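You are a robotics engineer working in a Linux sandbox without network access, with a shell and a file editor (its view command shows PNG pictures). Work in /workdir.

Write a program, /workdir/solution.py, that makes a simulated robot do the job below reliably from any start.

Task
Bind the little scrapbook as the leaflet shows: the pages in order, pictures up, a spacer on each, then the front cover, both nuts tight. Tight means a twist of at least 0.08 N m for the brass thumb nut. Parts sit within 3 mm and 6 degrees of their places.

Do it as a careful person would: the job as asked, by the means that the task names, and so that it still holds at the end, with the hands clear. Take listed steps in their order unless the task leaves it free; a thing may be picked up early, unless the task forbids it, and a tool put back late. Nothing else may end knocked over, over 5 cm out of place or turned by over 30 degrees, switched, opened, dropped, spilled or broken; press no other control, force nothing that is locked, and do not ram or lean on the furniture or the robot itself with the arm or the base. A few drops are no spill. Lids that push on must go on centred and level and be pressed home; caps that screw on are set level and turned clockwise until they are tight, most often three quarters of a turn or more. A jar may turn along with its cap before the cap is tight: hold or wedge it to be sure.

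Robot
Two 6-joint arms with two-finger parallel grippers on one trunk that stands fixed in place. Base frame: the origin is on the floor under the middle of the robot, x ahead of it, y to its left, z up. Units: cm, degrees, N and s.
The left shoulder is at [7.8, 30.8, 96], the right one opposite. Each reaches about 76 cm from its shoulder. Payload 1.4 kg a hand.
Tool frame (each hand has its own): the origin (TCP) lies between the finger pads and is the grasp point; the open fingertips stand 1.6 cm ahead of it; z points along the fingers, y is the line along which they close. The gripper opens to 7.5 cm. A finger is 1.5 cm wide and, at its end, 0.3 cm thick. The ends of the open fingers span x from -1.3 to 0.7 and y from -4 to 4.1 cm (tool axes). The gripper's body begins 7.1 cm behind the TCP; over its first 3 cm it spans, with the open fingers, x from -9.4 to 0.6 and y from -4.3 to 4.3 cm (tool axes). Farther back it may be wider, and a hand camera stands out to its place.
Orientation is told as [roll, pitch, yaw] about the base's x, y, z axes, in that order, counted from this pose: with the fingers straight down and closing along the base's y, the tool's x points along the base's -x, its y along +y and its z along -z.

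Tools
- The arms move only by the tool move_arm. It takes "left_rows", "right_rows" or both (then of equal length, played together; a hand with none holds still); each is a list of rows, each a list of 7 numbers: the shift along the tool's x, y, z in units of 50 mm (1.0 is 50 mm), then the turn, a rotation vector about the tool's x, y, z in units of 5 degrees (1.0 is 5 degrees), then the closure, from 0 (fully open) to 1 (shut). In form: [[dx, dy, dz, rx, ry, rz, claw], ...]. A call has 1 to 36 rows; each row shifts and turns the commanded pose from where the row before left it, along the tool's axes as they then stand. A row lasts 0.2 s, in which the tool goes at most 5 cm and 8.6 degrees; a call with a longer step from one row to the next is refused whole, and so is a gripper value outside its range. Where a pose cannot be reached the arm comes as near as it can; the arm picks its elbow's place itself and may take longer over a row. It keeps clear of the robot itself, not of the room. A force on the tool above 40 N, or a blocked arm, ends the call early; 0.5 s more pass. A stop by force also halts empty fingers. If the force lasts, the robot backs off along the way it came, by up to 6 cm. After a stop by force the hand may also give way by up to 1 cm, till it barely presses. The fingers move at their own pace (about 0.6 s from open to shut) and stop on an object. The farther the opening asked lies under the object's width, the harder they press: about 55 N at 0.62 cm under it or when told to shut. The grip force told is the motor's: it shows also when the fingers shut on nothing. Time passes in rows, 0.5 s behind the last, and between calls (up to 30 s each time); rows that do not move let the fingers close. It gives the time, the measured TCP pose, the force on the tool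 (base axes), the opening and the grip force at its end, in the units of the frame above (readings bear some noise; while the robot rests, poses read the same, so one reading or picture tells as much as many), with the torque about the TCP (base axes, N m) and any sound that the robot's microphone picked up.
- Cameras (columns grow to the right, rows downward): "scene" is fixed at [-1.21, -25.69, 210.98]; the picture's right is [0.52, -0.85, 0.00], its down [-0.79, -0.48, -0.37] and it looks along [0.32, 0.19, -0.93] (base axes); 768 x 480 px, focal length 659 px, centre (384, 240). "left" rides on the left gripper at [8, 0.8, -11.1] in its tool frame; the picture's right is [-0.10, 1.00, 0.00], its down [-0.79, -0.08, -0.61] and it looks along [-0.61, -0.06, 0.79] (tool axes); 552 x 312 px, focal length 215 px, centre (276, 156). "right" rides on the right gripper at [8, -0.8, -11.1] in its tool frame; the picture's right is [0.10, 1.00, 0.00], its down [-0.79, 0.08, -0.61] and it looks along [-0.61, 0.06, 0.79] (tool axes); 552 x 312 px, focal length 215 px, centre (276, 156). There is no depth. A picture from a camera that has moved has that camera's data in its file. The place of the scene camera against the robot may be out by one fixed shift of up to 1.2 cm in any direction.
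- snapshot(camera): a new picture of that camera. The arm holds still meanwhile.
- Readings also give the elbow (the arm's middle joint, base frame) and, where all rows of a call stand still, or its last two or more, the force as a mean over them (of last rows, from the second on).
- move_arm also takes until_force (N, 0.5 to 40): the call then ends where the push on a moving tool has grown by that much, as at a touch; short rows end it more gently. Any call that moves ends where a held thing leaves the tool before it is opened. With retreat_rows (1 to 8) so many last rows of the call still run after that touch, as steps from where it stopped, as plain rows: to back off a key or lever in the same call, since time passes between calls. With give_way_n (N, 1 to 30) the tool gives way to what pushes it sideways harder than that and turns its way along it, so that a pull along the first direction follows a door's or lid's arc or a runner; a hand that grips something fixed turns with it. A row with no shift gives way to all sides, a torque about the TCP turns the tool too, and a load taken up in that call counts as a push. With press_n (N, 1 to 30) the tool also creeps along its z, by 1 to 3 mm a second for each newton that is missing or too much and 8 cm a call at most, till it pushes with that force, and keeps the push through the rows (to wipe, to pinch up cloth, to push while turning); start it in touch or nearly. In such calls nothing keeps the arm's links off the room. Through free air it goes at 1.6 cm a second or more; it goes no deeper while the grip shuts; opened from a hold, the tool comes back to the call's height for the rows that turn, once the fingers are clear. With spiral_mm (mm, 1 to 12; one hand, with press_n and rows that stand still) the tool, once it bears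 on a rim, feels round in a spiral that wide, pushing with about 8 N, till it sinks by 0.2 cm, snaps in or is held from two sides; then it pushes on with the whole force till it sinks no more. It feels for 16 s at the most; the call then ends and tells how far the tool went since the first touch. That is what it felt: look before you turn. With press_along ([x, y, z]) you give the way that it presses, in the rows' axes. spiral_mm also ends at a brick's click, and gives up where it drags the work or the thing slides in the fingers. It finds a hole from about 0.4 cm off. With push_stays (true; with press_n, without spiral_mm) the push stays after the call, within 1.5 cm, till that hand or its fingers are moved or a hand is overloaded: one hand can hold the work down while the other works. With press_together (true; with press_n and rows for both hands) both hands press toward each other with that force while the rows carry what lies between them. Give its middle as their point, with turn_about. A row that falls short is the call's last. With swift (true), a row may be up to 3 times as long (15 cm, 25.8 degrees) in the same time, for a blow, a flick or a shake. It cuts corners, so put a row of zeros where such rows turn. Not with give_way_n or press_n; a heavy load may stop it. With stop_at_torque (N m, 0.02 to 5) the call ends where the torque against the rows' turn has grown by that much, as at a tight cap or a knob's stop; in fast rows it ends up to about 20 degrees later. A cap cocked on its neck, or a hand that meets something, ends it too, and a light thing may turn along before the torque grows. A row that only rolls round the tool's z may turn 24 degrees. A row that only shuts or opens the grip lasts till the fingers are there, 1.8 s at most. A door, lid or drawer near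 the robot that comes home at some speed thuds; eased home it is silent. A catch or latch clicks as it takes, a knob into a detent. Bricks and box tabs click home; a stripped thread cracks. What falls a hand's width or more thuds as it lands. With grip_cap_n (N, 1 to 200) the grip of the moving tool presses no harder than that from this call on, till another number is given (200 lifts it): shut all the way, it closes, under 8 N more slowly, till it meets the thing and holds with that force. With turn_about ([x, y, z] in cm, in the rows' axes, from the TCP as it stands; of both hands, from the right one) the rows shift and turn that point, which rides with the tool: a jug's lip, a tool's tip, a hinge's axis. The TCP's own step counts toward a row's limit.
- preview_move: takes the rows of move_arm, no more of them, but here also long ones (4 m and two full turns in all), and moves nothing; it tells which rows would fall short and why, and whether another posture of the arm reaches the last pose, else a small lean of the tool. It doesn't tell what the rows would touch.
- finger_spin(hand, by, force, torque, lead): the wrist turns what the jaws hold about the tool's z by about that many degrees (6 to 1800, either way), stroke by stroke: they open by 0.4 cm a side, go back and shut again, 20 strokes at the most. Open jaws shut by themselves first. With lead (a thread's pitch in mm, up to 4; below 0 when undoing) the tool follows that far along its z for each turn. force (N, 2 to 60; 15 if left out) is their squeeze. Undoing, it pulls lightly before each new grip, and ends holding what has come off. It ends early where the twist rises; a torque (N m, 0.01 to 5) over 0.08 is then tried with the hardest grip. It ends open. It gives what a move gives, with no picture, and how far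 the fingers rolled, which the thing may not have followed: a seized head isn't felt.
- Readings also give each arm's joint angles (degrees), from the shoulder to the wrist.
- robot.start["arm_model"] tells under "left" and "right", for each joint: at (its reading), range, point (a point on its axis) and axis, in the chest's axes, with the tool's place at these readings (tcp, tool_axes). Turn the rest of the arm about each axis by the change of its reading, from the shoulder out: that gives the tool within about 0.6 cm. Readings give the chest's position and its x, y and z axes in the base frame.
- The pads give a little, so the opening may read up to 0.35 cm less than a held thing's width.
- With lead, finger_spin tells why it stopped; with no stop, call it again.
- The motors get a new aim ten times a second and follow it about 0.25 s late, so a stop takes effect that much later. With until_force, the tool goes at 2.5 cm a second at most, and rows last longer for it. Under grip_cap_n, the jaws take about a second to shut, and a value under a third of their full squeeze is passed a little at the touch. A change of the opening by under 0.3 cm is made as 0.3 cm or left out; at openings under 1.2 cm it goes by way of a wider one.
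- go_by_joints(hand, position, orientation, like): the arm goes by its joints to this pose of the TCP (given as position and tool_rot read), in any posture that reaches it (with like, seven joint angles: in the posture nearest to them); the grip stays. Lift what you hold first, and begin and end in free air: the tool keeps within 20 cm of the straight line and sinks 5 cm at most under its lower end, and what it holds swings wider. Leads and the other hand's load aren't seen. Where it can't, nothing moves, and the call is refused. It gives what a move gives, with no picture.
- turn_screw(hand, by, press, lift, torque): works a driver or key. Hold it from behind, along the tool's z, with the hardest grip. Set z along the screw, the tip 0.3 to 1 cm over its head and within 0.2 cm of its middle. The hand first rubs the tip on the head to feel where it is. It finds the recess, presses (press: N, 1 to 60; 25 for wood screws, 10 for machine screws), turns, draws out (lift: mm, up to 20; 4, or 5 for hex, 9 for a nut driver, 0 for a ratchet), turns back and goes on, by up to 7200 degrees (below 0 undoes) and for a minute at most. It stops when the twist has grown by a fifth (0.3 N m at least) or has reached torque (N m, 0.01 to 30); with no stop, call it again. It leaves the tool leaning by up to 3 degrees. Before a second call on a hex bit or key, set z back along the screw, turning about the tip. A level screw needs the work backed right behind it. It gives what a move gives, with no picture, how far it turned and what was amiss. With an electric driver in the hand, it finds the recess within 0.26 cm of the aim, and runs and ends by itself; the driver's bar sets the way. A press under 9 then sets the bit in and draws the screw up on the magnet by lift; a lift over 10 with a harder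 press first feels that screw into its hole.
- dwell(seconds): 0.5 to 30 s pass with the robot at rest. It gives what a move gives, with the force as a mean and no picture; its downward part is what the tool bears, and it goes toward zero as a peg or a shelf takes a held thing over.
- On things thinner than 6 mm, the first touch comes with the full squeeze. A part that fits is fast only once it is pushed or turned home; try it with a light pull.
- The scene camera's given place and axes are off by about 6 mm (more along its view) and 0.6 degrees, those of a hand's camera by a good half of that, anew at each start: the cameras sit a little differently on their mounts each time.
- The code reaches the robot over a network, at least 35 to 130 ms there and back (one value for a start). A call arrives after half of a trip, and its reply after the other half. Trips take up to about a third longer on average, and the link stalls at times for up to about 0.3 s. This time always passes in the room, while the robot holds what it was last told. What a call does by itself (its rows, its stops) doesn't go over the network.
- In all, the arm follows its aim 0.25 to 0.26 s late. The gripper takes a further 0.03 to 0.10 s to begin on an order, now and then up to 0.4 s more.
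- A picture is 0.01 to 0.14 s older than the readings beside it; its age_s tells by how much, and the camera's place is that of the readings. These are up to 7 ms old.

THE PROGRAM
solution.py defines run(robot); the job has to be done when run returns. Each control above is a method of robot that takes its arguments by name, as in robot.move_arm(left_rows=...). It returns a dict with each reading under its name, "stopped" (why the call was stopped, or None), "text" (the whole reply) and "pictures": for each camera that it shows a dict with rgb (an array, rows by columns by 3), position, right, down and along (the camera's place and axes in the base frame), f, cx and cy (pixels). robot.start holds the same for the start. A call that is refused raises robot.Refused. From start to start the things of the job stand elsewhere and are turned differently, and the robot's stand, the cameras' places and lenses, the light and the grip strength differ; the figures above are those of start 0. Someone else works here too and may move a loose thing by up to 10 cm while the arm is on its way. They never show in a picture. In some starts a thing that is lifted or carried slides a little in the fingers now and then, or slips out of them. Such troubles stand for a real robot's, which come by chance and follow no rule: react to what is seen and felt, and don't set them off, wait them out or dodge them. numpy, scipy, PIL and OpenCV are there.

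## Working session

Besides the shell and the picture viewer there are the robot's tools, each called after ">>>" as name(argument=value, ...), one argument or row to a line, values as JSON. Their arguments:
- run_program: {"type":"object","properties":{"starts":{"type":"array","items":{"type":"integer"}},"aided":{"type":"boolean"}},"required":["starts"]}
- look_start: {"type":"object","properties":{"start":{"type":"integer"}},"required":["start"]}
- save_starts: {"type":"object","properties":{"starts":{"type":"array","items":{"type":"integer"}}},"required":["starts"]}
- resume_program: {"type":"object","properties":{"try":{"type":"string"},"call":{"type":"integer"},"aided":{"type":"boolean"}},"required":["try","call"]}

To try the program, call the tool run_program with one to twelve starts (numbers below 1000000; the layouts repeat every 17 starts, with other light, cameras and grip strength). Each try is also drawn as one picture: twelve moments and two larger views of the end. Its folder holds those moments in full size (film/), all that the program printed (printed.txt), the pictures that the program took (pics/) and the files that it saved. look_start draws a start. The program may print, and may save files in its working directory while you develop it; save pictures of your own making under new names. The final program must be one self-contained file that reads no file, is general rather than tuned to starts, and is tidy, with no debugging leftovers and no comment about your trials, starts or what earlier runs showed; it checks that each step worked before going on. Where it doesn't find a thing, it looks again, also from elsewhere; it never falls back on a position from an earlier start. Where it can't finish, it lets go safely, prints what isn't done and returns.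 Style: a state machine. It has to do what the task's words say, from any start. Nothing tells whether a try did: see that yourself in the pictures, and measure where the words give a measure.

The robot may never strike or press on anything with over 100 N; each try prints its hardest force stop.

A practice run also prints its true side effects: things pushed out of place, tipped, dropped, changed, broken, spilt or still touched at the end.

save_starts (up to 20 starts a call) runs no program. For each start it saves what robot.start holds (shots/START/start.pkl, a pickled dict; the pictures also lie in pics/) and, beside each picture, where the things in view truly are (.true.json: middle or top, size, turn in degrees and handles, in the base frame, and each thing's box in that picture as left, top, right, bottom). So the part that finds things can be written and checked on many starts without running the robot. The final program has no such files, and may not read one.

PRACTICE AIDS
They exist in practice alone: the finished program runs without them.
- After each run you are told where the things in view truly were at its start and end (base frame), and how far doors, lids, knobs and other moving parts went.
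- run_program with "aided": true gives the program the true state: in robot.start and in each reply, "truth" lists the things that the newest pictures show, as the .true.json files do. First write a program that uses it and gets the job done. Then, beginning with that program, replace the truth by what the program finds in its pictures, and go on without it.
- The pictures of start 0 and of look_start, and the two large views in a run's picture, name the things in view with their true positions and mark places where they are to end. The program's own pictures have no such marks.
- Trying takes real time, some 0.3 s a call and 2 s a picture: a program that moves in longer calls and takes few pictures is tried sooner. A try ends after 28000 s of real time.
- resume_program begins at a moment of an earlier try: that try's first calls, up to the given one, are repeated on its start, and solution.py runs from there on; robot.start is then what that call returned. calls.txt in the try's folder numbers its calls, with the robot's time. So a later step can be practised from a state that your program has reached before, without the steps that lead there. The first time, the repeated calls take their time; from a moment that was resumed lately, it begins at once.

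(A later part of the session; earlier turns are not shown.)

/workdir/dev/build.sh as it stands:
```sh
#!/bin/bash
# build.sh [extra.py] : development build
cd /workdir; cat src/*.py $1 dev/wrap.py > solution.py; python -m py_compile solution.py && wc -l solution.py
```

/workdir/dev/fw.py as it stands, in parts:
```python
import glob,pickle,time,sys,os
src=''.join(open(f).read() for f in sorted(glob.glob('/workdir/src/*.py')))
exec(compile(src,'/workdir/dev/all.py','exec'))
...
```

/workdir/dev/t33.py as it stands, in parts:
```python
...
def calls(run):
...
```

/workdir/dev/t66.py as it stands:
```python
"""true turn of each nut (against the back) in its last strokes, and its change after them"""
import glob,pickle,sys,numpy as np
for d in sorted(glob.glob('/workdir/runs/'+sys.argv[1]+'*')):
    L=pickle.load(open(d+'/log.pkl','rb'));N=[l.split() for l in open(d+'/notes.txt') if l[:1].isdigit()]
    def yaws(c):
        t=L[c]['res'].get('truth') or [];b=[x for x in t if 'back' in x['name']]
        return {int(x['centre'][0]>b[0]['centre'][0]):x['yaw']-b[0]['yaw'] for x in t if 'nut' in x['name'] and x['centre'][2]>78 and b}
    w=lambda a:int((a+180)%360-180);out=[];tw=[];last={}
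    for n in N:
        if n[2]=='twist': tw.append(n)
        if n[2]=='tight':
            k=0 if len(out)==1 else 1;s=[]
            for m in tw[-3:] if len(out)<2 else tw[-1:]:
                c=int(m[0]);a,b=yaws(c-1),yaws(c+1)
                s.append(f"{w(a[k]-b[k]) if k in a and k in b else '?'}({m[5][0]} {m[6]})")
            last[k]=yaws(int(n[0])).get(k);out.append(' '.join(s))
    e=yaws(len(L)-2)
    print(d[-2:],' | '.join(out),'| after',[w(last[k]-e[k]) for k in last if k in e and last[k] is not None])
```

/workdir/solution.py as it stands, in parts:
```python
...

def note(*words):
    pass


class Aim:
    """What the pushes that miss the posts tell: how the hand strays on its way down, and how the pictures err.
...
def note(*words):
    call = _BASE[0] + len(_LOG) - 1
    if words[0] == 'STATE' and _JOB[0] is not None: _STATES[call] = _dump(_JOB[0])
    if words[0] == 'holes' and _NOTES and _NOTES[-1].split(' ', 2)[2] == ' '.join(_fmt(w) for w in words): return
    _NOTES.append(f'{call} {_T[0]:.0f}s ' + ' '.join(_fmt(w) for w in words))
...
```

```bash
cd /workdir; sed -n 301,560p src/h_job.py
```

```text
        last = book if self.last_place is None else np.r_[self.last_place[:2], BOOK_HEIGHT]
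        for index, spot in enumerate([last] + sorted(spots, key=lambda spot: np.linalg.norm(spot - last))):
            self.scan(spot, 32 if index else 26)
            if self.part is None or self.part.known:
                return self.inspect
        raise Setback(f'the {self.part.name} is not found')

    def inspect(self):
        """Looks from two more sides at a part that is not plainly lying flat, to tell its height."""
        for aside in (-6 * Y, 6 * Y):
            if self.part and self.part.frame.parent is self.scene.board and not self.part.level_known:
                self.scan(self.part.middle + aside, 24)
        return self.choose

    def pick(self):
        scene, arm, part, grip = self.scene, self.arm, self.part, self.grip
        self.come_over(part.pose @ grip.hold, 4, grip.opening)
        view = scene.look(arm, part)
        if not scene.confirm(view, part):
            raise Setback(f'the {part.name} does not lie as it seemed to')
        hanging = self.on_posts()
        self.come_down(part.frame, grip.hold, 1.3, 0.16 if part.shape.round else 0.22)
        arm.grip(NUT_SQUEEZE if part.shape.round else FLAT_SQUEEZE)
        closing = np.abs(part.frame.parent.pose[:3, :3].T @ arm.pose[:3, 1])
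        part.frame.loosen(0.15 * closing + (0.02, 0.02, 0), 0 if part.shape.round else (0.5, 0.5, 2))
        self.look()
        note('shut', arm.width, arm.reply[arm.name + '_finger_force'], part.frame.local, scene.matches.get(part))
        if abs(arm.width - grip.width) > 0.4:
            part.forget()
            raise Setback(f'the fingers did not close on the {part.name}')
        part.frame.hand_to(arm)
        part.frame.anchor = pose(at=-apply(part.frame.local, grip.hold[:3, 3])[1] * Y) @ part.frame.anchor
        part.level_known, self.aim = False, Aim(self.chance)
        if not part.shape.round and (hanging or self.on_posts()):
            return self.lower
        self.lift()
        self.expect('in the hand')
        note('lifted', arm.width, inv(part.frame.local) @ inv(grip.hold), scene.matches.get(part))
        return self.after_pick

    def set_down(self):
        """Lays the held part on a free place, to take it anew. A nut is turned toward upright on the way."""
        scene, arm, part = self.scene, self.arm, self.part
        grip = self.grip._replace(hold=inv(part.frame.local))
        cost, tool = plan_set_down(scene, Obstacles(scene, part), part, grip)
        if tool is None:
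            raise Setback(f'there is no place for the {part.name}')
        hold = inv(scene.board.pose) @ tool
        note('set down', cost, hold @ inv(grip.hold))
        self.come_over(tool, 2)
        for _ in range(2):
            arm.approach(raised(scene.board.pose @ hold, 0.6))
            self.look()
        self.lift(change_between(arm.pose, scene.board.pose @ hold)[2])
        arm.release(min(grip.width + 1.4, OPEN))
        self.last_place = part.middle
        part.forget()
        self.lift()
        self.setbacks += 1
        return self.find if self.setbacks < MOST_SETBACKS else self.finish

    def carry(self):
        self.plan_course()
        self.come_over(self.tool_for(POST_TOP), 2)
        if self.part.shape.round:
            self.part.shape = CROWN
        self.expect('in the hand')
        self.plan_course()
        return self.set_nut if self.part.shape.round else self.thread

    # ---- states: flat parts

    def thread(self):
        planned, eye = self.part.frame.local, apply(inv(self.scene.book.pose) @ self.tool_for(POST_TOP), self.arm.camera.local[:3, 3])
        self.aim = Aim(self.chance, unit(POST_TOP * Z - eye))
        for attempt in range(MOST_ATTEMPTS):
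            if tilt(inv(planned) @ self.part.frame.local) > 6:
                raise Setback(f'the {self.part.name} has tipped in the fingers')
            miss, clearance = self.align(0.35)
            if miss > 0.08 + 0.005 * min(attempt, 10) or not 0.03 < clearance < 0.6:
                continue
            before = self.off_middle()
            self.push_down(clearance + 0.9)
            self.aim.strayed(self.off_middle() - before)
            miss, low, _ = self.holes()
            if miss < 0.25 and not self.on_posts():
                self.wiggle(0.2 if POST_TOP - 0.15 < low < POST_TOP + 0.1 else 0.6)
            if self.on_posts():
                return self.lower
            self.aim.blocked(min(self.hole_offsets(), key=lambda hole: hole[2]))
            note('aim', self.aim.stray, self.aim.error)
        raise Setback(f'the {self.part.name} does not go on the posts')

    def lower(self):
        """Lets the part go just over the stack, and if it can be, past the posts' shoulders, on which it might hang."""
        scene, part = self.scene, self.part
        goal = np.clip(POST_SHOULDER - 0.35, scene.stack_top + 0.25, scene.stack_top + 0.6)
        if self.holes()[1] > goal + 0.1:
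            self.push_down(self.holes()[1] - goal, -self.off_middle())
        if self.holes()[1] > max(goal + 0.15, POST_SHOULDER - 0.15):
            self.wiggle(0)
        if not part.shape.long and self.holes()[1] > max(goal, POST_SHOULDER) + 0.4:
            raise Setback(f'the {part.name} does not slide down the posts')
        half = 180 * round(heading(scene.in_book(part)) / 180)
        self.arm.release(OPEN)
        part.frame.put(scene.book, pose(turn(Z, half), scene.stack_top * Z), spread((0.05, 0.05, 0.08), 1))
        self.lift()
        return self.check_seat

    def check_seat(self):
        scene, part = self.scene, self.part
        self.last_place = part.middle
        scene.shake_book()
        view = scene.look(self.arm, part)
        if not (scene.sees(part) and scene.coloured(view, part, 0.05) and self.seated()):
            part.forget()
            raise Setback(f'the {part.name} does not lie on the stack')
        place = scene.in_book(part)
        note('released', place, scene.matches.get(part))
        part.frame.put(scene.book, pose(turn(Z, heading(place)), (*place[:2, 3], scene.stack_top)), spread(0.03, (0.3, 0.3, 0.6)))
        part.bound = True
        return self.done()

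    def square(self):
        """The holes leave the pages some play: a light pinch on their long sides lines them all up."""
        scene, front = self.scene, self.scene.stack[-1]
        self.take(plan_squaring(scene, 0.65 + 0.12 * (self.setbacks % 3)))
        self.come_over(scene.book.pose @ self.grip.hold, 4, OPEN)
        self.look()
        self.come_down(scene.book, self.grip.hold, 2.4, 0.2)
        self.arm.grip(SQUARING_SQUEEZE)
        closed = abs(self.arm.width - self.grip.width) < 0.3
        note('pinch', self.arm.width)
        self.arm.release(OPEN)
        self.lift(4)
        for part in scene.stack:
            part.frame.put(scene.book, pose(turn(Z, 180 * round(heading(part.frame.local) / 180)), part.frame.local[2, 3] * Z),
                           spread((0.04, 0.04, 0.03), (0.3, 0.3, 1.2)))
        scene.shake_book()
        scene.look(self.arm, front)
        note('squared', scene.book.local, front.frame.local, scene.matches.get(front))
        if not closed or not scene.sees(front) or abs(apply(inv(scene.book.pose), front.middle)[0]) > 0.15:
            raise Setback('the stack is not squared')
        return self.done()

    # ---- states: nuts

    def set_nut(self):
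        """The thread catches as soon as the nut meets the post; lifting it after that would lift the book."""
        for attempt in range(MOST_ATTEMPTS):
            miss, clearance = self.align(0.6)
            if not self.threaded() and (miss > 0.06 + 0.005 * min(attempt, 10) or clearance > 0.8):
                continue
            before = self.off_middle()
            self.push_down(POST_TOP + clearance - THREAD_START + 0.6)
            if self.holes()[1] > POST_TOP + 0.08:
                self.push_down(0.6)
            self.aim.strayed(self.off_middle() - before)
            self.gauge_nut()
            if self.threaded(0.5):
                return self.start_thread
        raise Setback('the nut does not come over its post')

    def start_thread(self):
        nut, post = self.part, self.post
        self.twist(self.sweep[0] - self.sweep[1], -self.off_middle())
        self.scene.shake_book()
        self.look()
        if self.holes()[0] > 0.35:
            self.twist(-self.turned)
            raise Setback('the nut has not caught its thread')
        self.arm.release(NUT_OPENING)
        nut.frame.put(self.scene.book, pose(at=post + THREAD_START * Z), spread((0.02, 0.02, 0.05), (1, 1, 0)))
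        self.lift()
        return self.reach_nut

    def reach_nut(self):
        scene, nut = self.scene, self.part
        nut.bound, self.last_place = True, nut.middle
        scene.shake_book()
        grip, self.sweep = plan_strokes(scene, nut, self.post)
        self.take(grip)
        note('strokes', self.arm.name, self.sweep, tilt(grip.hold @ pose(FINGERS_DOWN)), nut.frame.local)
        self.come_over(self.grip_for(self.sweep[0] - 30), 2, NUT_OPENING)
        if not self.look():
            nut.forget()
            raise Setback('the nut is not on its post')
        self.arm.approach(self.grip_for(self.sweep[0] - 30, 1.2))
        return self.regrip

    def regrip(self):
        arm, first = self.arm, self.sweep[0]
        for attempt in range(8):
            now = heading(inv(self.scene.book.pose) @ arm.pose @ inv(self.grip.hold))
            back = [first - 10, first - 20] * int(now > first - 20)
            sides = np.r_[back, np.linspace(min(now, first - 20), first, int(max(first - now, 20) / 7.5) + 2)[1:]]
            arm.glide([self.grip_for(side, 0.3 * min(1, (first - side) / 25)) for side in sides])
            self.look()
            miss = change_between(self.grip_for(first), arm.pose)[:3]
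            note('back', miss, self.part.frame.local[:3, 3], self.scene.matches.get(self.part))
            if np.hypot(*miss[:2]) < min(0.18 + 0.07 * attempt, 0.4) and abs(miss[2]) < min(0.22 + 0.03 * attempt, 0.32):
                return self.stroke
        raise Setback('the fingers do not come round the nut')

    def stroke(self):
        arm, nut = self.arm, self.part
        firm = self.twist(self.sweep[0] - self.sweep[1])
        arm.release(NUT_OPENING)
        arm.confirm_aim(after_rows=120)
        self.strokes += 1
        self.firm_strokes = 0 if not firm else 1 if self.turned > 30 else self.firm_strokes + 1
        nut.frame.anchor = raised(nut.frame.anchor, -THREAD_PITCH * self.turned / 360)
        nut.frame.loosen((0, 0, 0.01), 0)
        self.scene.shake_book()
        if self.firm_strokes >= 2:
            return self.check_tight
        if self.strokes > MOST_STROKES:
            raise Setback('the nut does not come tight')
        return self.regrip

    def check_tight(self):
        self.lift()
        self.part.frame.loosen((0, 0, 0.1), 0)
        self.expect('on its post')
        note('tight', self.strokes)
        if self.holes()[1] > self.scene.stack_top + 0.25:
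            raise Setback('the nut is firm but not down on the cover')
        return self.done()

    # ---- states: ending and recovering

    def finish(self):
        if self.arm:
            self.park(self.arm)

    def recover(self):
        """Gets the hand into free air. A part that it still holds is tried again or set down; one that is gone is sought."""
        arm, part, giving_up = self.arm, self.part, self.setbacks >= MOST_SETBACKS
        if arm is None:
            return None if giving_up else self.start
        arm.play([arm.aim])
        if (part and part.held and arm.opening == 0 and abs(arm.width - self.grip.width) < 0.4
                and not (part.shape.round and self.threaded()) and self.setbacks <= MOST_SETBACKS):
            arm.rise(TRAVEL_HEIGHT)
            return self.after_pick if self.setbacks % 3 and not giving_up and self.look() else self.set_down
        if part and part.held:
            self.last_place = part.middle
            part.forget()
        arm.play([arm.joints + arm.droop], [arm.opening or min(arm.width + 1.4, OPEN)])
        arm.rise(TRAVEL_HEIGHT)
        return self.finish if giving_up else self.find if self.scene.board_known else self.survey


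def run(robot):
    Job(robot).run()
```

```bash
cd /workdir; cat > dev/final.py <<'EOF'
"""Builds the final solution.py: the sources without the note() calls."""
import glob, re, sys, ast
text = ''.join(open(f).read() for f in sorted(glob.glob('/workdir/src/*.py')))
text = text.replace("def note(*words):\n    pass\n\n\n", "")
text = ''.join(l for l in text.splitlines(True) if not l.lstrip().startswith('note('))
assert 'note(' not in text
text = text.rstrip() + '\n'
tree = ast.parse(text)
for f in ast.walk(tree):
    if isinstance(f, ast.FunctionDef):
        stored = {n.id for n in ast.walk(f) if isinstance(n, ast.Name) and isinstance(n.ctx, ast.Store)}
        loaded = {n.id for n in ast.walk(f) if isinstance(n, ast.Name) and isinstance(n.ctx, ast.Load)}
        args = {a.arg for a in f.args.args} - {'self'}
        un = (stored | args) - loaded - {'_'}
        if un: print('unused in', f.name, un)
names = [n.name for n in ast.walk(tree) if isinstance(n, (ast.FunctionDef, ast.ClassDef))]
names += [t.id for n in tree.body if isinstance(n, ast.Assign) for x in n.targets for t in ast.walk(x) if isinstance(t, ast.Name)]
for n in set(names):
    if len(re.findall(r'\b' + n + r'\b', text)) < 2: print('unused name', n)
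open(sys.argv[1], 'w').write(text)
print(len(text.splitlines()), 'lines; longest', max(map(len, text.splitlines())))
EOF
python3 dev/final.py /tmp/final_try.py; echo > dev/x.py; dev/build.sh dev/x.py
```

```text
unused in set_down {'cost'}
2055 lines; longest 136
2155 solution.py
```

>>> run_program(
  starts=[200073,200074,200075,200076,200077,200079,200080,200081,200082,200085,200087,200088],
  aided=true,
)

```text
start 200073: the program ran to its end; ended at 933 s after 489 calls; force stops 0; side effects: none; picture: runs/045_start200073/film.png
truly, at the start (base frame, cm): blue scrapbook page middle [42.0, 0.0, 75.7], turned -90.0 degrees; grey spacer strip middle [41.5, -28.5, 75.5], turned -90.0 degrees; yellow scrapbook page middle [51.2, 14.5, 75.7], turned -90.0 degrees; grey spacer strip middle [41.5, -34.0, 75.5], turned -90.0 degrees; green scrapbook page middle [51.2, 0.0, 75.7], turned -90.0 degrees; grey spacer strip middle [41.5, -39.5, 75.5], turned -90.0 degrees; pink scrapbook page middle [42.0, 14.5, 75.7], turned -90.0 degrees; grey spacer strip middle [41.5, -45.0, 75.5], turned -90.0 degrees; scrapbook front middle [51.2, -31.6, 75.6], turned -90.0 degrees; brass thumb nut middle [49.3, -40.8, 74.9], turned 96.0 degrees; brass thumb nut middle [51.1, -45.8, 74.9], turned 92.0 degrees; green craft board middle [47.0, -15.0, 74.6], turned -90.0 degrees; scrapbook back middle [49.5, -15.1, 77.1], turned -90.0 degrees
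truly, at the end (base frame, cm): blue scrapbook page middle [49.5, -15.0, 76.0], turned -91.0 degrees; grey spacer strip middle [49.6, -10.3, 76.1], turned 89.0 degrees; yellow scrapbook page middle [49.5, -15.0, 76.5], turned -90.0 degrees; grey spacer strip middle [49.6, -10.3, 76.6], turned 90.0 degrees; green scrapbook page middle [49.5, -15.0, 77.1], turned -90.0 degrees; grey spacer strip middle [49.6, -10.3, 77.1], turned 91.0 degrees; pink scrapbook page middle [49.5, -15.0, 77.6], turned -90.0 degrees; grey spacer strip middle [49.5, -10.3, 77.7], turned 90.0 degrees; scrapbook front middle [49.5, -15.0, 78.0], turned -90.0 degrees; brass thumb nut middle [51.3, -10.3, 78.8], turned -180.0 degrees; brass thumb nut middle [47.7, -10.3, 78.8], turned 177.0 degrees; green craft board middle [47.0, -15.0, 74.6], turned -90.0 degrees; scrapbook back middle [49.5, -15.1, 77.1], turned -90.0 degrees; orange t-shirt middle [61.1, 43.7, 77.3], its own corners (two of the hem, then the upper outer ends) [[53.8, 43.7, 73.6], [61.0, 45.1, 73.6], [66.4, 34.4, 73.6], [56.2, 52.1, 73.6]], the middle of its top edge [69.0, 42.7, 74.2], 19% lying open
The scrapbook is bound.
real 1312 sim 933.4 calls 490 todo 0 setbacks 2

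start 200074: the program ran to its end; ended at 1088 s after 603 calls; force stops 0; side effects: none; picture: runs/045_start200074/film.png
truly, at the start (base frame, cm): blue scrapbook page middle [47.0, 10.0, 75.7], turned -90.0 degrees; grey spacer strip middle [46.5, -18.5, 75.5], turned -90.0 degrees; yellow scrapbook page middle [56.2, 24.5, 75.7], turned -90.0 degrees; grey spacer strip middle [46.5, -24.0, 75.5], turned -90.0 degrees; green scrapbook page middle [56.2, 10.0, 75.7], turned -90.0 degrees; grey spacer strip middle [46.5, -29.5, 75.5], turned -90.0 degrees; pink scrapbook page middle [47.0, 24.5, 75.7], turned -90.0 degrees; grey spacer strip middle [46.5, -35.0, 75.5], turned -90.0 degrees; scrapbook front middle [56.2, -21.6, 75.6], turned -90.0 degrees; brass thumb nut middle [58.1, -39.3, 74.9], turned -33.0 degrees; brass thumb nut middle [57.1, -44.4, 74.0], turned 48.0 degrees; green craft board middle [52.0, -5.0, 74.6], turned -90.0 degrees; scrapbook back middle [54.5, -5.1, 77.1], turned -90.0 degrees
truly, at the end (base frame, cm): blue scrapbook page middle [54.5, -5.0, 76.0], turned -89.0 degrees; grey spacer strip middle [54.5, -0.3, 76.1], turned -89.0 degrees; yellow scrapbook page middle [54.5, -5.0, 76.5], turned -89.0 degrees; grey spacer strip middle [54.5, -0.3, 76.6], turned -89.0 degrees; green scrapbook page middle [54.5, -5.0, 77.1], turned -89.0 degrees; grey spacer strip middle [54.5, -0.3, 77.1], turned 90.0 degrees; pink scrapbook page middle [54.4, -4.9, 77.6], turned -90.0 degrees; grey spacer strip middle [54.5, -0.3, 77.7], turned 91.0 degrees; scrapbook front middle [54.5, -5.0, 78.0], turned -89.0 degrees; brass thumb nut middle [56.3, -0.3, 78.8], turned 18.0 degrees; brass thumb nut middle [52.7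, -0.3, 78.8], turned -148.0 degrees; orange t-shirt middle [66.1, 53.7, 77.3], its own corners (two of the hem, then the upper outer ends) [[58.8, 53.7, 73.6], [66.0, 55.1, 73.6], [71.4, 44.3, 73.6], [61.2, 62.1, 73.6]], the middle of its top edge [74.0, 52.7, 74.2], 19% lying open; green craft board middle [52.1, -5.0, 74.6], turned -90.0 degrees; scrapbook back middle [54.5, -5.0, 77.1], turned -90.0 degrees
The scrapbook is bound.
real 1711 sim 1088.2 calls 604 todo 0 setbacks 0

start 200075: the program ran to its end; ended at 1076 s after 586 calls; force stops 0; side effects: none; picture: runs/045_start200075/film.png
truly, at the start (base frame, cm): blue scrapbook page middle [42.0, 10.0, 75.7], turned -90.0 degrees; grey spacer strip middle [41.5, -18.5, 75.5], turned -90.0 degrees; yellow scrapbook page middle [51.2, 24.5, 75.7], turned -90.0 degrees; grey spacer strip middle [41.5, -24.0, 75.5], turned -90.0 degrees; green scrapbook page middle [51.2, 10.0, 75.7], turned -90.0 degrees; grey spacer strip middle [41.5, -29.5, 75.5], turned -90.0 degrees; pink scrapbook page middle [42.0, 24.5, 75.7], turned -90.0 degrees; grey spacer strip middle [41.5, -35.0, 75.5], turned -90.0 degrees; scrapbook front middle [51.2, -21.6, 75.6], turned -90.0 degrees; brass thumb nut middle [51.2, -32.5, 74.9], turned -90.0 degrees; brass thumb nut middle [51.2, -37.5, 74.9], turned -90.0 degrees; green craft board middle [47.0, -5.0, 74.6], turned -90.0 degrees; scrapbook back middle [49.5, -5.1, 77.1], turned -90.0 degrees
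truly, at the end (base frame, cm): blue scrapbook page middle [49.5, -5.0, 76.0], turned -91.0 degrees; grey spacer strip middle [49.5, -0.3, 76.1], turned -91.0 degrees; yellow scrapbook page middle [49.5, -5.1, 76.5], turned -90.0 degrees; grey spacer strip middle [49.5, -0.4, 76.6], turned -90.0 degrees; green scrapbook page middle [49.5, -5.1, 77.1], turned -90.0 degrees; grey spacer strip middle [49.4, -0.4, 77.1], turned -90.0 degrees; pink scrapbook page middle [49.5, -5.0, 77.6], turned -89.0 degrees; grey spacer strip middle [49.4, -0.4, 77.7], turned -90.0 degrees; scrapbook front middle [49.5, -5.1, 78.0], turned -91.0 degrees; brass thumb nut middle [51.3, -0.3, 78.8], turned -21.0 degrees; brass thumb nut middle [47.7, -0.3, 78.8], turned -27.0 degrees; green craft board middle [47.0, -5.0, 74.6], turned -90.0 degrees; scrapbook back middle [49.5, -5.1, 77.1], turned -90.0 degrees; orange t-shirt middle [61.1, 53.7, 77.3], its own corners (two of the hem, then the upper outer ends) [[53.8, 53.7, 73.6], [61.0, 55.1, 73.6], [66.4, 44.4, 73.6], [56.2, 62.1, 73.6]], the middle of its top edge [69.0, 52.7, 74.2], 19% lying open
The scrapbook is bound.
real 1624 sim 1076.4 calls 587 todo 0 setbacks 1

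start 200076: the program ran to its end; ended at 1007 s after 558 calls; force stops 0; side effects: none; picture: runs/045_start200076/film.png
truly, at the start (base frame, cm): blue scrapbook page middle [42.0, 10.0, 75.7], turned -90.0 degrees; grey spacer strip middle [41.5, -18.5, 75.5], turned -90.0 degrees; yellow scrapbook page middle [51.2, 24.5, 75.7], turned -90.0 degrees; grey spacer strip middle [41.5, -24.0, 75.5], turned -90.0 degrees; green scrapbook page middle [51.2, 10.0, 75.7], turned -90.0 degrees; grey spacer strip middle [41.5, -29.5, 75.5], turned -90.0 degrees; pink scrapbook page middle [42.0, 24.5, 75.7], turned -90.0 degrees; grey spacer strip middle [41.5, -35.0, 75.5], turned -90.0 degrees; scrapbook front middle [51.2, -21.6, 75.6], turned -90.0 degrees; brass thumb nut middle [50.0, -33.9, 74.9], turned 121.0 degrees; brass thumb nut middle [51.7, -42.6, 74.9], turned -71.0 degrees; green craft board middle [47.0, -5.0, 74.6], turned -90.0 degrees; scrapbook back middle [49.5, -5.1, 77.1], turned -90.0 degrees
truly, at the end (base frame, cm): blue scrapbook page middle [49.5, -5.0, 76.0], turned -89.0 degrees; grey spacer strip middle [49.5, -0.3, 76.1], turned -89.0 degrees; yellow scrapbook page middle [49.5, -5.0, 76.5], turned -90.0 degrees; grey spacer strip middle [49.4, -0.3, 76.6], turned -90.0 degrees; green scrapbook page middle [49.5, -5.0, 77.0], turned -89.0 degrees; grey spacer strip middle [49.4, -0.3, 77.1], turned -89.0 degrees; pink scrapbook page middle [49.4, -5.0, 77.6], turned -89.0 degrees; grey spacer strip middle [49.4, -0.3, 77.7], turned -89.0 degrees; scrapbook front middle [49.5, -5.1, 78.0], turned -89.0 degrees; brass thumb nut middle [51.3, -0.3, 78.8], turned -170.0 degrees; brass thumb nut middle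 [47.7, -0.3, 78.8], turned 34.0 degrees; orange t-shirt middle [61.1, 53.7, 77.3], its own corners (two of the hem, then the upper outer ends) [[53.8, 53.7, 73.6], [61.0, 55.1, 73.6], [66.4, 44.4, 73.6], [56.2, 62.1, 73.6]], the middle of its top edge [69.0, 52.7, 74.2], 19% lying open; green craft board middle [47.0, -5.0, 74.6], turned -90.0 degrees; scrapbook back middle [49.5, -5.1, 77.1], turned -89.0 degrees
The scrapbook is bound.
real 1532 sim 1007.3 calls 559 todo 0 setbacks 1

start 200077: the program ran to its end; ended at 984 s after 526 calls; force stops 0; side effects: none; picture: runs/045_start200077/film.png
truly, at the start (base frame, cm): blue scrapbook page middle [42.0, 5.0, 75.7], turned -90.0 degrees; grey spacer strip middle [41.5, -23.5, 75.5], turned -90.0 degrees; yellow scrapbook page middle [51.2, 19.5, 75.7], turned -90.0 degrees; grey spacer strip middle [41.5, -29.0, 75.5], turned -90.0 degrees; green scrapbook page middle [51.2, 5.0, 75.7], turned -90.0 degrees; grey spacer strip middle [41.5, -34.5, 75.5], turned -90.0 degrees; pink scrapbook page middle [42.0, 19.5, 75.7], turned -90.0 degrees; grey spacer strip middle [41.5, -40.0, 75.5], turned -90.0 degrees; scrapbook front middle [51.2, -26.6, 75.6], turned -90.0 degrees; brass thumb nut middle [50.5, -40.5, 74.9], turned -34.0 degrees; brass thumb nut middle [50.5, -46.1, 74.9], turned 117.0 degrees; scrapbook back middle [49.5, -10.1, 77.1], turned -90.0 degrees; green craft board middle [47.0, -10.0, 74.6], turned -90.0 degrees
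truly, at the end (base frame, cm): blue scrapbook page middle [49.5, -10.1, 76.0], turned -91.0 degrees; grey spacer strip middle [49.5, -5.4, 76.1], turned -91.0 degrees; yellow scrapbook page middle [49.5, -10.0, 76.5], turned -90.0 degrees; grey spacer strip middle [49.5, -5.4, 76.6], turned -89.0 degrees; green scrapbook page middle [49.5, -10.0, 77.0], turned -90.0 degrees; grey spacer strip middle [49.5, -5.4, 77.1], turned -90.0 degrees; pink scrapbook page middle [49.5, -10.0, 77.6], turned -90.0 degrees; grey spacer strip middle [49.4, -5.4, 77.7], turned -89.0 degrees; scrapbook front middle [49.4, -10.1, 78.0], turned -89.0 degrees; brass thumb nut middle [51.3, -5.3, 78.8], turned 39.0 degrees; brass thumb nut middle [47.7, -5.3, 78.8], turned -159.0 degrees; orange t-shirt middle [61.1, 48.7, 77.3], its own corners (two of the hem, then the upper outer ends) [[53.8, 48.7, 73.6], [61.0, 50.1, 73.6], [66.4, 39.4, 73.6], [56.2, 57.1, 73.6]], the middle of its top edge [69.0, 47.7, 74.2], 19% lying open; green craft board middle [47.0, -10.0, 74.6], turned -90.0 degrees; scrapbook back middle [49.5, -10.1, 77.1], turned -90.0 degrees
The scrapbook is bound.
real 1475 sim 984.1 calls 527 todo 0 setbacks 0

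start 200079: the program ran to its end; ended at 1065 s after 572 calls; force stops 0; side effects: none; picture: runs/045_start200079/film.png
truly, at the start (base frame, cm): blue scrapbook page middle [42.0, 20.0, 75.7], turned -90.0 degrees; grey spacer strip middle [41.5, -8.5, 75.5], turned -90.0 degrees; yellow scrapbook page middle [51.2, 34.5, 75.7], turned -90.0 degrees; grey spacer strip middle [41.5, -14.0, 75.5], turned -90.0 degrees; green scrapbook page middle [51.2, 20.0, 75.7], turned -90.0 degrees; grey spacer strip middle [41.5, -19.5, 75.5], turned -90.0 degrees; pink scrapbook page middle [42.0, 34.5, 75.7], turned -90.0 degrees; grey spacer strip middle [41.5, -25.0, 75.5], turned -90.0 degrees; scrapbook front middle [51.2, -11.6, 75.6], turned -90.0 degrees; brass thumb nut middle [53.0, -25.9, 74.9], turned -46.0 degrees; brass thumb nut middle [52.3, -32.6, 74.9], turned -14.0 degrees
truly, at the end (base frame, cm): blue scrapbook page middle [49.6, 5.0, 76.0], turned -90.0 degrees; yellow scrapbook page middle [49.6, 5.1, 76.5], turned -90.0 degrees; green scrapbook page middle [49.6, 5.1, 77.0], turned -90.0 degrees; pink scrapbook page middle [49.6, 5.1, 77.6], turned -90.0 degrees; scrapbook front middle [49.6, 5.1, 78.0], turned -90.0 degrees; brass thumb nut middle [51.4, 9.8, 78.8], turned -5.0 degrees; brass thumb nut middle [47.8, 9.8, 78.8], turned 35.0 degrees; green craft board middle [47.0, 5.0, 74.6], turned -90.0 degrees; scrapbook back middle [49.6, 5.0, 77.1], turned -90.0 degrees
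The scrapbook is bound.
real 1592 sim 1065.0 calls 573 todo 0 setbacks 1

start 200080: the program ran to its end; ended at 1409 s after 779 calls; force stops 0; side effects: none; picture: runs/045_start200080/film.png
truly, at the start (base frame, cm): blue scrapbook page middle [42.0, 20.0, 75.7], turned -90.0 degrees; grey spacer strip middle [41.5, -8.5, 75.5], turned -90.0 degrees; yellow scrapbook page middle [51.2, 34.5, 75.7], turned -90.0 degrees; grey spacer strip middle [41.5, -14.0, 75.5], turned -90.0 degrees; green scrapbook page middle [51.2, 20.0, 75.7], turned -90.0 degrees; grey spacer strip middle [41.5, -19.5, 75.5], turned -90.0 degrees; pink scrapbook page middle [42.0, 34.5, 75.7], turned -90.0 degrees; grey spacer strip middle [41.5, -25.0, 75.5], turned -90.0 degrees; scrapbook front middle [51.2, -11.6, 75.6], turned -90.0 degrees; brass thumb nut middle [50.1, -23.7, 74.9], turned 142.0 degrees; brass thumb nut middle [50.4, -35.5, 74.0], turned 5.0 degrees; green craft board middle [47.0, 5.0, 74.6], turned -90.0 degrees; scrapbook back middle [49.5, 4.9, 77.1], turned -90.0 degrees
truly, at the end (base frame, cm): blue scrapbook page middle [49.5, 5.1, 76.0], turned -89.0 degrees; yellow scrapbook page middle [49.5, 5.1, 76.5], turned -90.0 degrees; grey spacer strip middle [49.5, 9.8, 76.6], turned -90.0 degrees; green scrapbook page middle [49.5, 5.1, 77.0], turned -90.0 degrees; grey spacer strip middle [49.4, 9.8, 77.1], turned -90.0 degrees; pink scrapbook page middle [49.5, 5.1, 77.6], turned -90.0 degrees; scrapbook front middle [49.5, 5.0, 78.0], turned -89.0 degrees; brass thumb nut middle [51.3, 9.8, 78.8], turned -175.0 degrees; brass thumb nut middle [47.7, 9.8, 78.8], turned 138.0 degrees; green craft board middle [47.0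, 5.0, 74.6], turned -90.0 degrees; scrapbook back middle [49.5, 5.0, 77.1], turned -90.0 degrees; orange t-shirt middle [61.1, 63.7, 77.3], its own corners (two of the hem, then the upper outer ends) [[53.8, 63.7, 73.6], [61.0, 65.1, 73.6], [66.4, 54.4, 73.6], [56.2, 72.1, 73.6]], the middle of its top edge [69.0, 62.7, 74.2], 19% lying open
The scrapbook is bound.
real 1816 sim 1408.6 calls 780 todo 0 setbacks 6

start 200081: the program ran to its end; ended at 1254 s after 644 calls; force stops 0; side effects: none; picture: runs/045_start200081/film.png
truly, at the start (base frame, cm): blue scrapbook page middle [47.0, 5.0, 75.7], turned -90.0 degrees; grey spacer strip middle [46.5, -23.5, 75.5], turned -90.0 degrees; yellow scrapbook page middle [56.2, 19.5, 75.7], turned -90.0 degrees; grey spacer strip middle [46.5, -29.0, 75.5], turned -90.0 degrees; green scrapbook page middle [56.2, 5.0, 75.7], turned -90.0 degrees; grey spacer strip middle [46.5, -34.5, 75.5], turned -90.0 degrees; pink scrapbook page middle [47.0, 19.5, 75.7], turned -90.0 degrees; grey spacer strip middle [46.5, -40.0, 75.5], turned -90.0 degrees; scrapbook front middle [56.2, -26.6, 75.6], turned -90.0 degrees; brass thumb nut middle [56.2, -37.5, 74.9], turned -90.0 degrees; brass thumb nut middle [54.1, -49.1, 74.0], turned -31.0 degrees; green craft board middle [52.0, -10.0, 74.6], turned -90.0 degrees; scrapbook back middle [54.5, -10.1, 77.1], turned -90.0 degrees
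truly, at the end (base frame, cm): blue scrapbook page middle [54.5, -9.9, 76.0], turned -90.0 degrees; grey spacer strip middle [54.5, -5.2, 76.1], turned -90.0 degrees; yellow scrapbook page middle [54.5, -9.9, 76.5], turned -90.0 degrees; grey spacer strip middle [54.5, -5.3, 77.7], turned -89.0 degrees; green scrapbook page middle [54.5, -9.9, 77.0], turned -90.0 degrees; grey spacer strip middle [54.5, -5.2, 76.6], turned 90.0 degrees; pink scrapbook page middle [54.5, -10.0, 77.6], turned -90.0 degrees; grey spacer strip middle [54.5, -5.2, 77.1], turned 90.0 degrees; scrapbook front middle [54.5, -10.1, 78.0], turned -90.0 degrees; brass thumb nut middle [56.3, -5.3, 78.8], turned -41.0 degrees; brass thumb nut middle [52.7, -5.3, 78.8], turned 161.0 degrees; green craft board middle [52.1, -10.0, 74.6], turned -90.0 degrees; scrapbook back middle [54.5, -10.0, 77.1], turned -90.0 degrees; orange t-shirt middle [66.1, 48.7, 77.3], its own corners (two of the hem, then the upper outer ends) [[58.8, 48.7, 73.6], [66.0, 50.1, 73.6], [71.4, 39.3, 73.6], [61.2, 57.1, 73.6]], the middle of its top edge [74.0, 47.7, 74.2], 19% lying open
The scrapbook is bound.
real 1754 sim 1253.7 calls 645 todo 0 setbacks 3

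start 200082: the program ran to its end; ended at 994 s after 541 calls; force stops 0; side effects: none; picture: runs/045_start200082/film.png
truly, at the start (base frame, cm): blue scrapbook page middle [42.0, 10.0, 75.7], turned -90.0 degrees; grey spacer strip middle [41.5, -18.5, 75.5], turned -90.0 degrees; yellow scrapbook page middle [51.2, 24.5, 75.7], turned -90.0 degrees; grey spacer strip middle [41.5, -24.0, 75.5], turned -90.0 degrees; green scrapbook page middle [51.2, 10.0, 75.7], turned -90.0 degrees; grey spacer strip middle [41.5, -29.5, 75.5], turned -90.0 degrees; pink scrapbook page middle [42.0, 24.5, 75.7], turned -90.0 degrees; grey spacer strip middle [41.5, -35.0, 75.5], turned -90.0 degrees; scrapbook front middle [51.2, -21.6, 75.6], turned -90.0 degrees; brass thumb nut middle [49.8, -34.8, 74.9], turned 103.0 degrees; brass thumb nut middle [49.5, -39.1, 74.9], turned 71.0 degrees; green craft board middle [47.0, -5.0, 74.6], turned -90.0 degrees; scrapbook back middle [49.5, -5.1, 77.1], turned -90.0 degrees
truly, at the end (base frame, cm): blue scrapbook page middle [49.4, -5.0, 76.0], turned -89.0 degrees; grey spacer strip middle [49.4, -0.3, 76.1], turned -89.0 degrees; yellow scrapbook page middle [49.5, -4.9, 76.5], turned -89.0 degrees; grey spacer strip middle [49.4, -0.2, 76.6], turned -89.0 degrees; green scrapbook page middle [49.5, -5.0, 77.0], turned -89.0 degrees; grey spacer strip middle [49.4, -0.3, 77.1], turned -89.0 degrees; pink scrapbook page middle [49.5, -5.0, 77.6], turned -89.0 degrees; grey spacer strip middle [49.4, -0.3, 77.7], turned -89.0 degrees; scrapbook front middle [49.4, -5.1, 78.0], turned -90.0 degrees; brass thumb nut middle [51.3, -0.3, 78.8], turned 172.0 degrees; brass thumb nut middle [47.7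, -0.3, 78.8], turned 166.0 degrees; orange t-shirt middle [61.1, 53.7, 77.3], its own corners (two of the hem, then the upper outer ends) [[53.8, 53.7, 73.6], [61.0, 55.1, 73.6], [66.4, 44.4, 73.6], [56.2, 62.1, 73.6]], the middle of its top edge [69.0, 52.7, 74.2], 19% lying open; green craft board middle [47.0, -5.0, 74.6], turned -90.0 degrees; scrapbook back middle [49.5, -5.0, 77.1], turned -90.0 degrees
The scrapbook is bound.
real 1494 sim 993.8 calls 542 todo 0 setbacks 0

start 200085: the program ran to its end; ended at 1140 s after 629 calls; force stops 0; side effects: none; picture: runs/045_start200085/film.png
truly, at the start (base frame, cm): blue scrapbook page middle [32.0, 20.0, 75.7], turned -90.0 degrees; grey spacer strip middle [31.5, -8.5, 75.5], turned -90.0 degrees; yellow scrapbook page middle [41.2, 34.5, 75.7], turned -90.0 degrees; grey spacer strip middle [31.5, -14.0, 75.5], turned -90.0 degrees; green scrapbook page middle [41.2, 20.0, 75.7], turned -90.0 degrees; grey spacer strip middle [31.5, -19.5, 75.5], turned -90.0 degrees; pink scrapbook page middle [32.0, 34.5, 75.7], turned -90.0 degrees; grey spacer strip middle [31.5, -25.0, 75.5], turned -90.0 degrees; scrapbook front middle [41.2, -11.6, 75.6], turned -90.0 degrees; brass thumb nut middle [41.2, -22.5, 74.9], turned -90.0 degrees; brass thumb nut middle [42.7, -30.7, 74.9], turned -43.0 degrees; scrapbook back middle [39.5, 4.9, 77.1], turned -90.0 degrees; green craft board middle [37.0, 5.0, 74.6], turned -90.0 degrees; scrapbook leaflet middle [70.7, 3.9, 86.8], turned -79.0 degrees
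truly, at the end (base frame, cm): blue scrapbook page middle [39.5, 4.9, 76.0], turned -90.0 degrees; yellow scrapbook page middle [39.6, 5.1, 76.5], turned -89.0 degrees; green scrapbook page middle [39.5, 5.1, 77.0], turned -90.0 degrees; pink scrapbook page middle [39.6, 5.1, 77.6], turned -89.0 degrees; scrapbook front middle [39.5, 5.0, 78.0], turned -90.0 degrees; brass thumb nut middle [41.3, 9.7, 78.8], turned 1.0 degrees; brass thumb nut middle [37.7, 9.7, 78.8], turned 98.0 degrees; orange t-shirt middle [51.1, 63.7, 77.3], its own corners (two of the hem, then the upper outer ends) [[43.8, 63.7, 73.6], [51.0, 65.1, 73.6], [56.4, 54.4, 73.6], [46.2, 72.1, 73.6]], the middle of its top edge [59.0, 62.8, 74.2], 19% lying open; scrapbook back middle [39.6, 4.9, 77.1], turned -90.0 degrees; green craft board middle [37.0, 5.0, 74.6], turned -90.0 degrees
The scrapbook is bound.
real 1544 sim 1140.1 calls 630 todo 0 setbacks 4

start 200087: the program ran to its end; ended at 1113 s after 622 calls; force stops 0; side effects: none; picture: runs/045_start200087/film.png
truly, at the start (base frame, cm): blue scrapbook page middle [42.0, 5.0, 75.7], turned -90.0 degrees; grey spacer strip middle [41.5, -23.5, 75.5], turned -90.0 degrees; yellow scrapbook page middle [51.2, 19.5, 75.7], turned -90.0 degrees; grey spacer strip middle [41.5, -29.0, 75.5], turned -90.0 degrees; green scrapbook page middle [51.2, 5.0, 75.7], turned -90.0 degrees; grey spacer strip middle [41.5, -34.5, 75.5], turned -90.0 degrees; pink scrapbook page middle [42.0, 19.5, 75.7], turned -90.0 degrees; grey spacer strip middle [41.5, -40.0, 75.5], turned -90.0 degrees; scrapbook front middle [51.2, -26.6, 75.6], turned -90.0 degrees; brass thumb nut middle [49.3, -35.9, 74.9], turned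 92.0 degrees; brass thumb nut middle [49.5, -45.9, 74.9], turned -95.0 degrees; scrapbook back middle [49.5, -10.1, 77.1], turned -90.0 degrees; green craft board middle [47.0, -10.0, 74.6], turned -90.0 degrees; scrapbook leaflet middle [75.8, -20.1, 86.8], turned -92.0 degrees
truly, at the end (base frame, cm): blue scrapbook page middle [49.4, -10.0, 76.0], turned -90.0 degrees; grey spacer strip middle [49.4, -5.3, 76.1], turned -90.0 degrees; yellow scrapbook page middle [49.4, -10.0, 76.5], turned -90.0 degrees; grey spacer strip middle [49.4, -5.3, 76.6], turned -90.0 degrees; green scrapbook page middle [49.4, -10.0, 77.0], turned -89.0 degrees; grey spacer strip middle [49.4, -5.3, 77.1], turned -89.0 degrees; pink scrapbook page middle [49.4, -10.0, 77.6], turned -89.0 degrees; grey spacer strip middle [49.4, -5.3, 77.7], turned 90.0 degrees; scrapbook front middle [49.4, -10.0, 78.0], turned -90.0 degrees; brass thumb nut middle [51.2, -5.3, 78.8], turned 175.0 degrees; brass thumb nut middle [47.6, -5.3, 78.8], turned -5.0 degrees; green craft board middle [47.0, -10.0, 74.6], turned -90.0 degrees; scrapbook back middle [49.4, -10.0, 77.1], turned -90.0 degrees; orange t-shirt middle [61.1, 48.7, 77.3], its own corners (two of the hem, then the upper outer ends) [[53.8, 48.7, 73.6], [61.0, 50.1, 73.6], [66.4, 39.4, 73.6], [56.2, 57.1, 73.6]], the middle of its top edge [69.0, 47.7, 74.2], 19% lying open
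The scrapbook is bound.
real 1549 sim 1113.1 calls 623 todo 0 setbacks 3

start 200088: the program ran to its end; ended at 1464 s after 837 calls; force stops 0; side effects: none; picture: runs/045_start200088/film.png
truly, at the start (base frame, cm): blue scrapbook page middle [47.0, 5.0, 75.7], turned -90.0 degrees; grey spacer strip middle [46.5, -23.5, 75.5], turned -90.0 degrees; yellow scrapbook page middle [56.2, 19.5, 75.7], turned -90.0 degrees; grey spacer strip middle [46.5, -29.0, 75.5], turned -90.0 degrees; green scrapbook page middle [56.2, 5.0, 75.7], turned -90.0 degrees; grey spacer strip middle [46.5, -34.5, 75.5], turned -90.0 degrees; pink scrapbook page middle [47.0, 19.5, 75.7], turned -90.0 degrees; grey spacer strip middle [46.5, -40.0, 75.5], turned -90.0 degrees; scrapbook front middle [56.2, -26.6, 75.6], turned -90.0 degrees; brass thumb nut middle [56.2, -37.5, 74.9], turned -90.0 degrees; brass thumb nut middle [56.2, -42.5, 74.9], turned -90.0 degrees; green craft board middle [52.0, -10.0, 74.6], turned -90.0 degrees; scrapbook back middle [54.5, -10.1, 77.1], turned -90.0 degrees
truly, at the end (base frame, cm): blue scrapbook page middle [54.6, -10.0, 76.0], turned -89.0 degrees; grey spacer strip middle [54.5, -5.3, 76.1], turned -90.0 degrees; yellow scrapbook page middle [54.5, -10.0, 76.5], turned -90.0 degrees; grey spacer strip middle [54.5, -5.3, 76.6], turned 90.0 degrees; green scrapbook page middle [54.5, -9.9, 77.0], turned -90.0 degrees; grey spacer strip middle [54.5, -5.2, 77.1], turned -90.0 degrees; pink scrapbook page middle [54.5, -9.9, 77.6], turned -90.0 degrees; grey spacer strip middle [54.5, -5.2, 77.7], turned -90.0 degrees; scrapbook front middle [54.5, -10.0, 78.0], turned -89.0 degrees; brass thumb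 nut middle [56.3, -5.2, 78.8], turned -109.0 degrees; brass thumb nut middle [52.7, -5.2, 78.8], turned -29.0 degrees; green craft board middle [52.1, -10.0, 74.6], turned -90.0 degrees; scrapbook back middle [54.5, -10.0, 77.1], turned -90.0 degrees; orange t-shirt middle [66.1, 48.7, 77.3], its own corners (two of the hem, then the upper outer ends) [[58.8, 48.7, 73.6], [66.0, 50.1, 73.6], [71.4, 39.3, 73.6], [61.2, 57.1, 73.6]], the middle of its top edge [74.0, 47.7, 74.2], 19% lying open
The scrapbook is bound.
real 2570 sim 1463.9 calls 838 todo 0 setbacks 4
```

```bash
cd /workdir; cp -r src old/src_ctx11a; for r in runs/045_*; do echo "== $r"; grep -h "SETBACK\|GONE\|REFUSED" $r/notes.txt | cut -c1-150; done; export OMP_NUM_THREADS=1 OPENBLAS_NUM_THREADS=1; python3 dev/t66.py 045 2>&1 | cut -c1-220
```

```text
== runs/045_start200073
69 113s SETBACK the spacer does not lie on the stack
283 445s SETBACK the nut is not seen in the hand
== runs/045_start200074
== runs/045_start200075
315 486s SETBACK the nut has not caught its thread
== runs/045_start200076
263 404s SETBACK the front cover does not lie as it seemed to
== runs/045_start200077
== runs/045_start200079
70 109s SETBACK the spacer does not lie on the stack
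== runs/045_start200080
447 750s SETBACK the nut does not lie as it seemed to
517 881s SETBACK the nut does not lie as it seemed to
557 956s SETBACK the nut does not lie as it seemed to
567 972s SETBACK the nut does not lie as it seemed to
582 1001s SETBACK the nut is not seen at the hand
593 1024s SETBACK the nut does not lie as it seemed to
== runs/045_start200081
259 488s SETBACK no hand can reach for the spacer
353 632s SETBACK the nut has not caught its thread
596 1183s SETBACK the nut is not seen on its post
== runs/045_start200082
== runs/045_start200085
77 130s SETBACK the spacer does not lie on the stack
209 312s SETBACK the spacer does not lie on the stack
245 364s SETBACK the left hand has lost its hold
458 793s SETBACK the nut is not seen under the hand
464 800s GONE nut 0.00 [3.22 -40.43 -1.01 0.02 0.38 -0.00]
== runs/045_start200087
215 324s SETBACK the spacer does not lie on the stack
304 458s SETBACK the spacer does not lie on the stack
326 493s SETBACK the front cover does not lie as it seemed to
== runs/045_start200088
212 363s SETBACK the spacer has tipped in the fingers
357 588s SETBACK the spacer is not seen in the hand
366 599s SETBACK the spacer is not seen in the hand
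465 748s SETBACK the spacer does not go on the posts
73 179(F 0.21) 1(T -0.11) -1(T -0.10) | 178(F 0.15) 5(T -0.07) 0(T -0.13) | -1(T -0.13) | after [0, 0]
74 100(F 0.05) 64(T -0.10) -1(T -0.14) | 130(F 0.06) 105(T -0.09) 1(T -0.12) | 1(T -0.12) | after [-1, -1]
75 129(F 0.07) 94(T -0.03) 1(T -0.09) | -180(F 0.06) 32(T -0.06) 1(T -0.09) | 1(T -0.12) | after [-1, 0]
76 129(F 0.11) 90(T -0.11) 0(T -0.12) | 178(F 0.21) 5(T -0.04) 0(T -0.09) | 0(T -0.08) | after [0, 0]
77 161(F 0.05) 96(T -0.10) 0(T -0.02) | 179(F 0.14) 12(T 0.01) 0(T -0.14) | 0(T -0.12) | after [0, 0]
79 179(F 0.04) 103(T -0.05) 0(T -0.10) | -180(F 0.03) 118(T 0.03) 0(T -0.08) | 1(T -0.12) | after [-1, 0]
80 179(F 0.02) 123(T -0.06) 0(T -0.12) | 178(F 0.15) 11(T -0.06) 0(T -0.12) | 0(T -0.07) | after [0, 0]
81 129(F 0.01) 113(T -0.15) 0(T -0.13) | 58(T -0.09) 3(T -0.10) 0(T -0.10) | 0(T -0.12) | after [0, -1]
82 130(F 0.03) 87(T -0.09) -2(T -0.14) | -180(F 0.01) 178(T 0.05) 0(T -0.12) | 2(T -0.15) | after [0, -1]
85 -180(F 0.05) 32(T -0.06) 0(T -0.05) | 174(F 0.08) 11(T -0.11) 0(T -0.03) | -1(T -0.05) | after [0, 0]
87 178(F 0.21) 5(T -0.03) -1(T -0.10) | 178(F 0.16) 7(T -0.03) 0(T -0.07) | 0(T -0.08) | after [1, 0]
88 109(F 0.05) 44(T -0.06) 4(T -0.12) | 139(F 0.03) 79(T -0.07) 1(T -0.07) | 0(T -0.06) | after [-1, -1]
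```

```bash
cd /workdir; ls shots/0 shots/0/pics 2>/dev/null; python3 -c "
import json,glob
f=sorted(glob.glob('shots/0/**/*scene*.true.json',recursive=True))[0]
d=json.load(open(f))
print(type(d))
for t in (d if isinstance(d,list) else d.get('things',d)):
    print(json.dumps(t)[:300])
" | head -30
```

```text
shots/0:
pics
start.pkl

shots/0/pics:
000_left.json
000_left.png
000_left.true.json
000_right.json
000_right.png
000_right.true.json
000_scene.json
000_scene.png
000_scene.true.json
<class 'dict'>
{"name": "blue scrapbook page", "centre": [42.0, 0.0, 75.7], "size": [11.2, 5.6, 0.5], "yaw": -90.0, "tilt": 0, "foot_top_z": [75.4, 75.9], "box": [359, 236, 416, 281]}
{"name": "grey spacer strip", "centre": [41.5, -28.5, 75.5], "size": [1.7, 5.6, 0.3], "yaw": -90.0, "tilt": 0, "foot_top_z": [75.4, 75.7], "box": [494, 313, 513, 339]}
{"name": "yellow scrapbook page", "centre": [51.2, 14.5, 75.7], "size": [11.2, 5.6, 0.5], "yaw": -90.0, "tilt": 0, "foot_top_z": [75.4, 75.9], "box": [326, 174, 381, 216]}
{"name": "grey spacer strip", "centre": [41.5, -34.0, 75.5], "size": [1.7, 5.6, 0.3], "yaw": -90.0, "tilt": 0, "foot_top_z": [75.4, 75.7], "box": [517, 326, 536, 352]}
{"name": "green scrapbook page", "centre": [51.2, 0.0, 75.7], "size": [11.2, 5.6, 0.5], "yaw": -90.0, "tilt": 0, "foot_top_z": [75.4, 75.9], "box": [381, 203, 437, 247]}
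{"name": "grey spacer strip", "centre": [41.5, -39.5, 75.5], "size": [1.7, 5.6, 0.3], "yaw": -90.0, "tilt": 0, "foot_top_z": [75.4, 75.7], "box": [541, 339, 560, 366]}
{"name": "pink scrapbook page", "centre": [42.0, 14.5, 75.7], "size": [11.2, 5.6, 0.5], "yaw": -90.0, "tilt": 0, "foot_top_z": [75.4, 75.9], "box": [304, 205, 360, 249]}
{"name": "grey spacer strip", "centre": [41.5, -45.0, 75.5], "size": [1.7, 5.6, 0.3], "yaw": -90.0, "tilt": 0, "foot_top_z": [75.4, 75.7], "box": [566, 352, 585, 380]}
{"name": "scrapbook front", "centre": [51.2, -31.6, 75.6], "size": [11.5, 5.8, 0.4], "yaw": -90.0, "tilt": 0, "foot_top_z": [75.4, 75.8], "box": [507, 270, 567, 319]}
{"name": "brass thumb nut", "centre": [49.3, -40.8, 74.9], "size": [1.6, 1.6, 1.0], "yaw": 96.0, "tilt": 0, "foot_top_z": [74.4, 75.4], "box": [568, 320, 576, 329]}
{"name": "brass thumb nut", "centre": [51.1, -45.8, 74.9], "size": [1.6, 1.6, 1.0], "yaw": 92.0, "tilt": 0, "foot_top_z": [74.4, 75.4], "box": [593, 325, 602, 334]}
{"name": "orange t-shirt", "centre": [61.1, 43.7, 77.3], "corners": [[67.0, 33.2, 74.2], [65.9, 52.0, 74.1], [54.6, 54.4, 74.2], [54.1, 41.3, 74.5]], "top_z": 86.7, "own_corners": [[53.8, 43.7, 73.6], [61.0, 45.1, 73.6], [66.4, 34.4, 73.6], [56.2, 52.1, 73.6]], "lies_open": 0.19, "neck": [69.0, 42.7
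{"name": "folded teal t-shirt", "centre": [49.3, 73.2, 76.6], "size": [18.9, 22.9, 2.1], "yaw": -89.0, "tilt": 0, "foot_top_z": [75.6, 77.7], "box": [91, 45, 197, 127]}
{"name": "folded grey t-shirt", "centre": [49.2, 73.5, 74.5], "size": [18.9, 22.9, 2.1], "yaw": -91.0, "tilt": 0, "foot_top_z": [73.3, 75.7], "box": [90, 81, 196, 110]}
```

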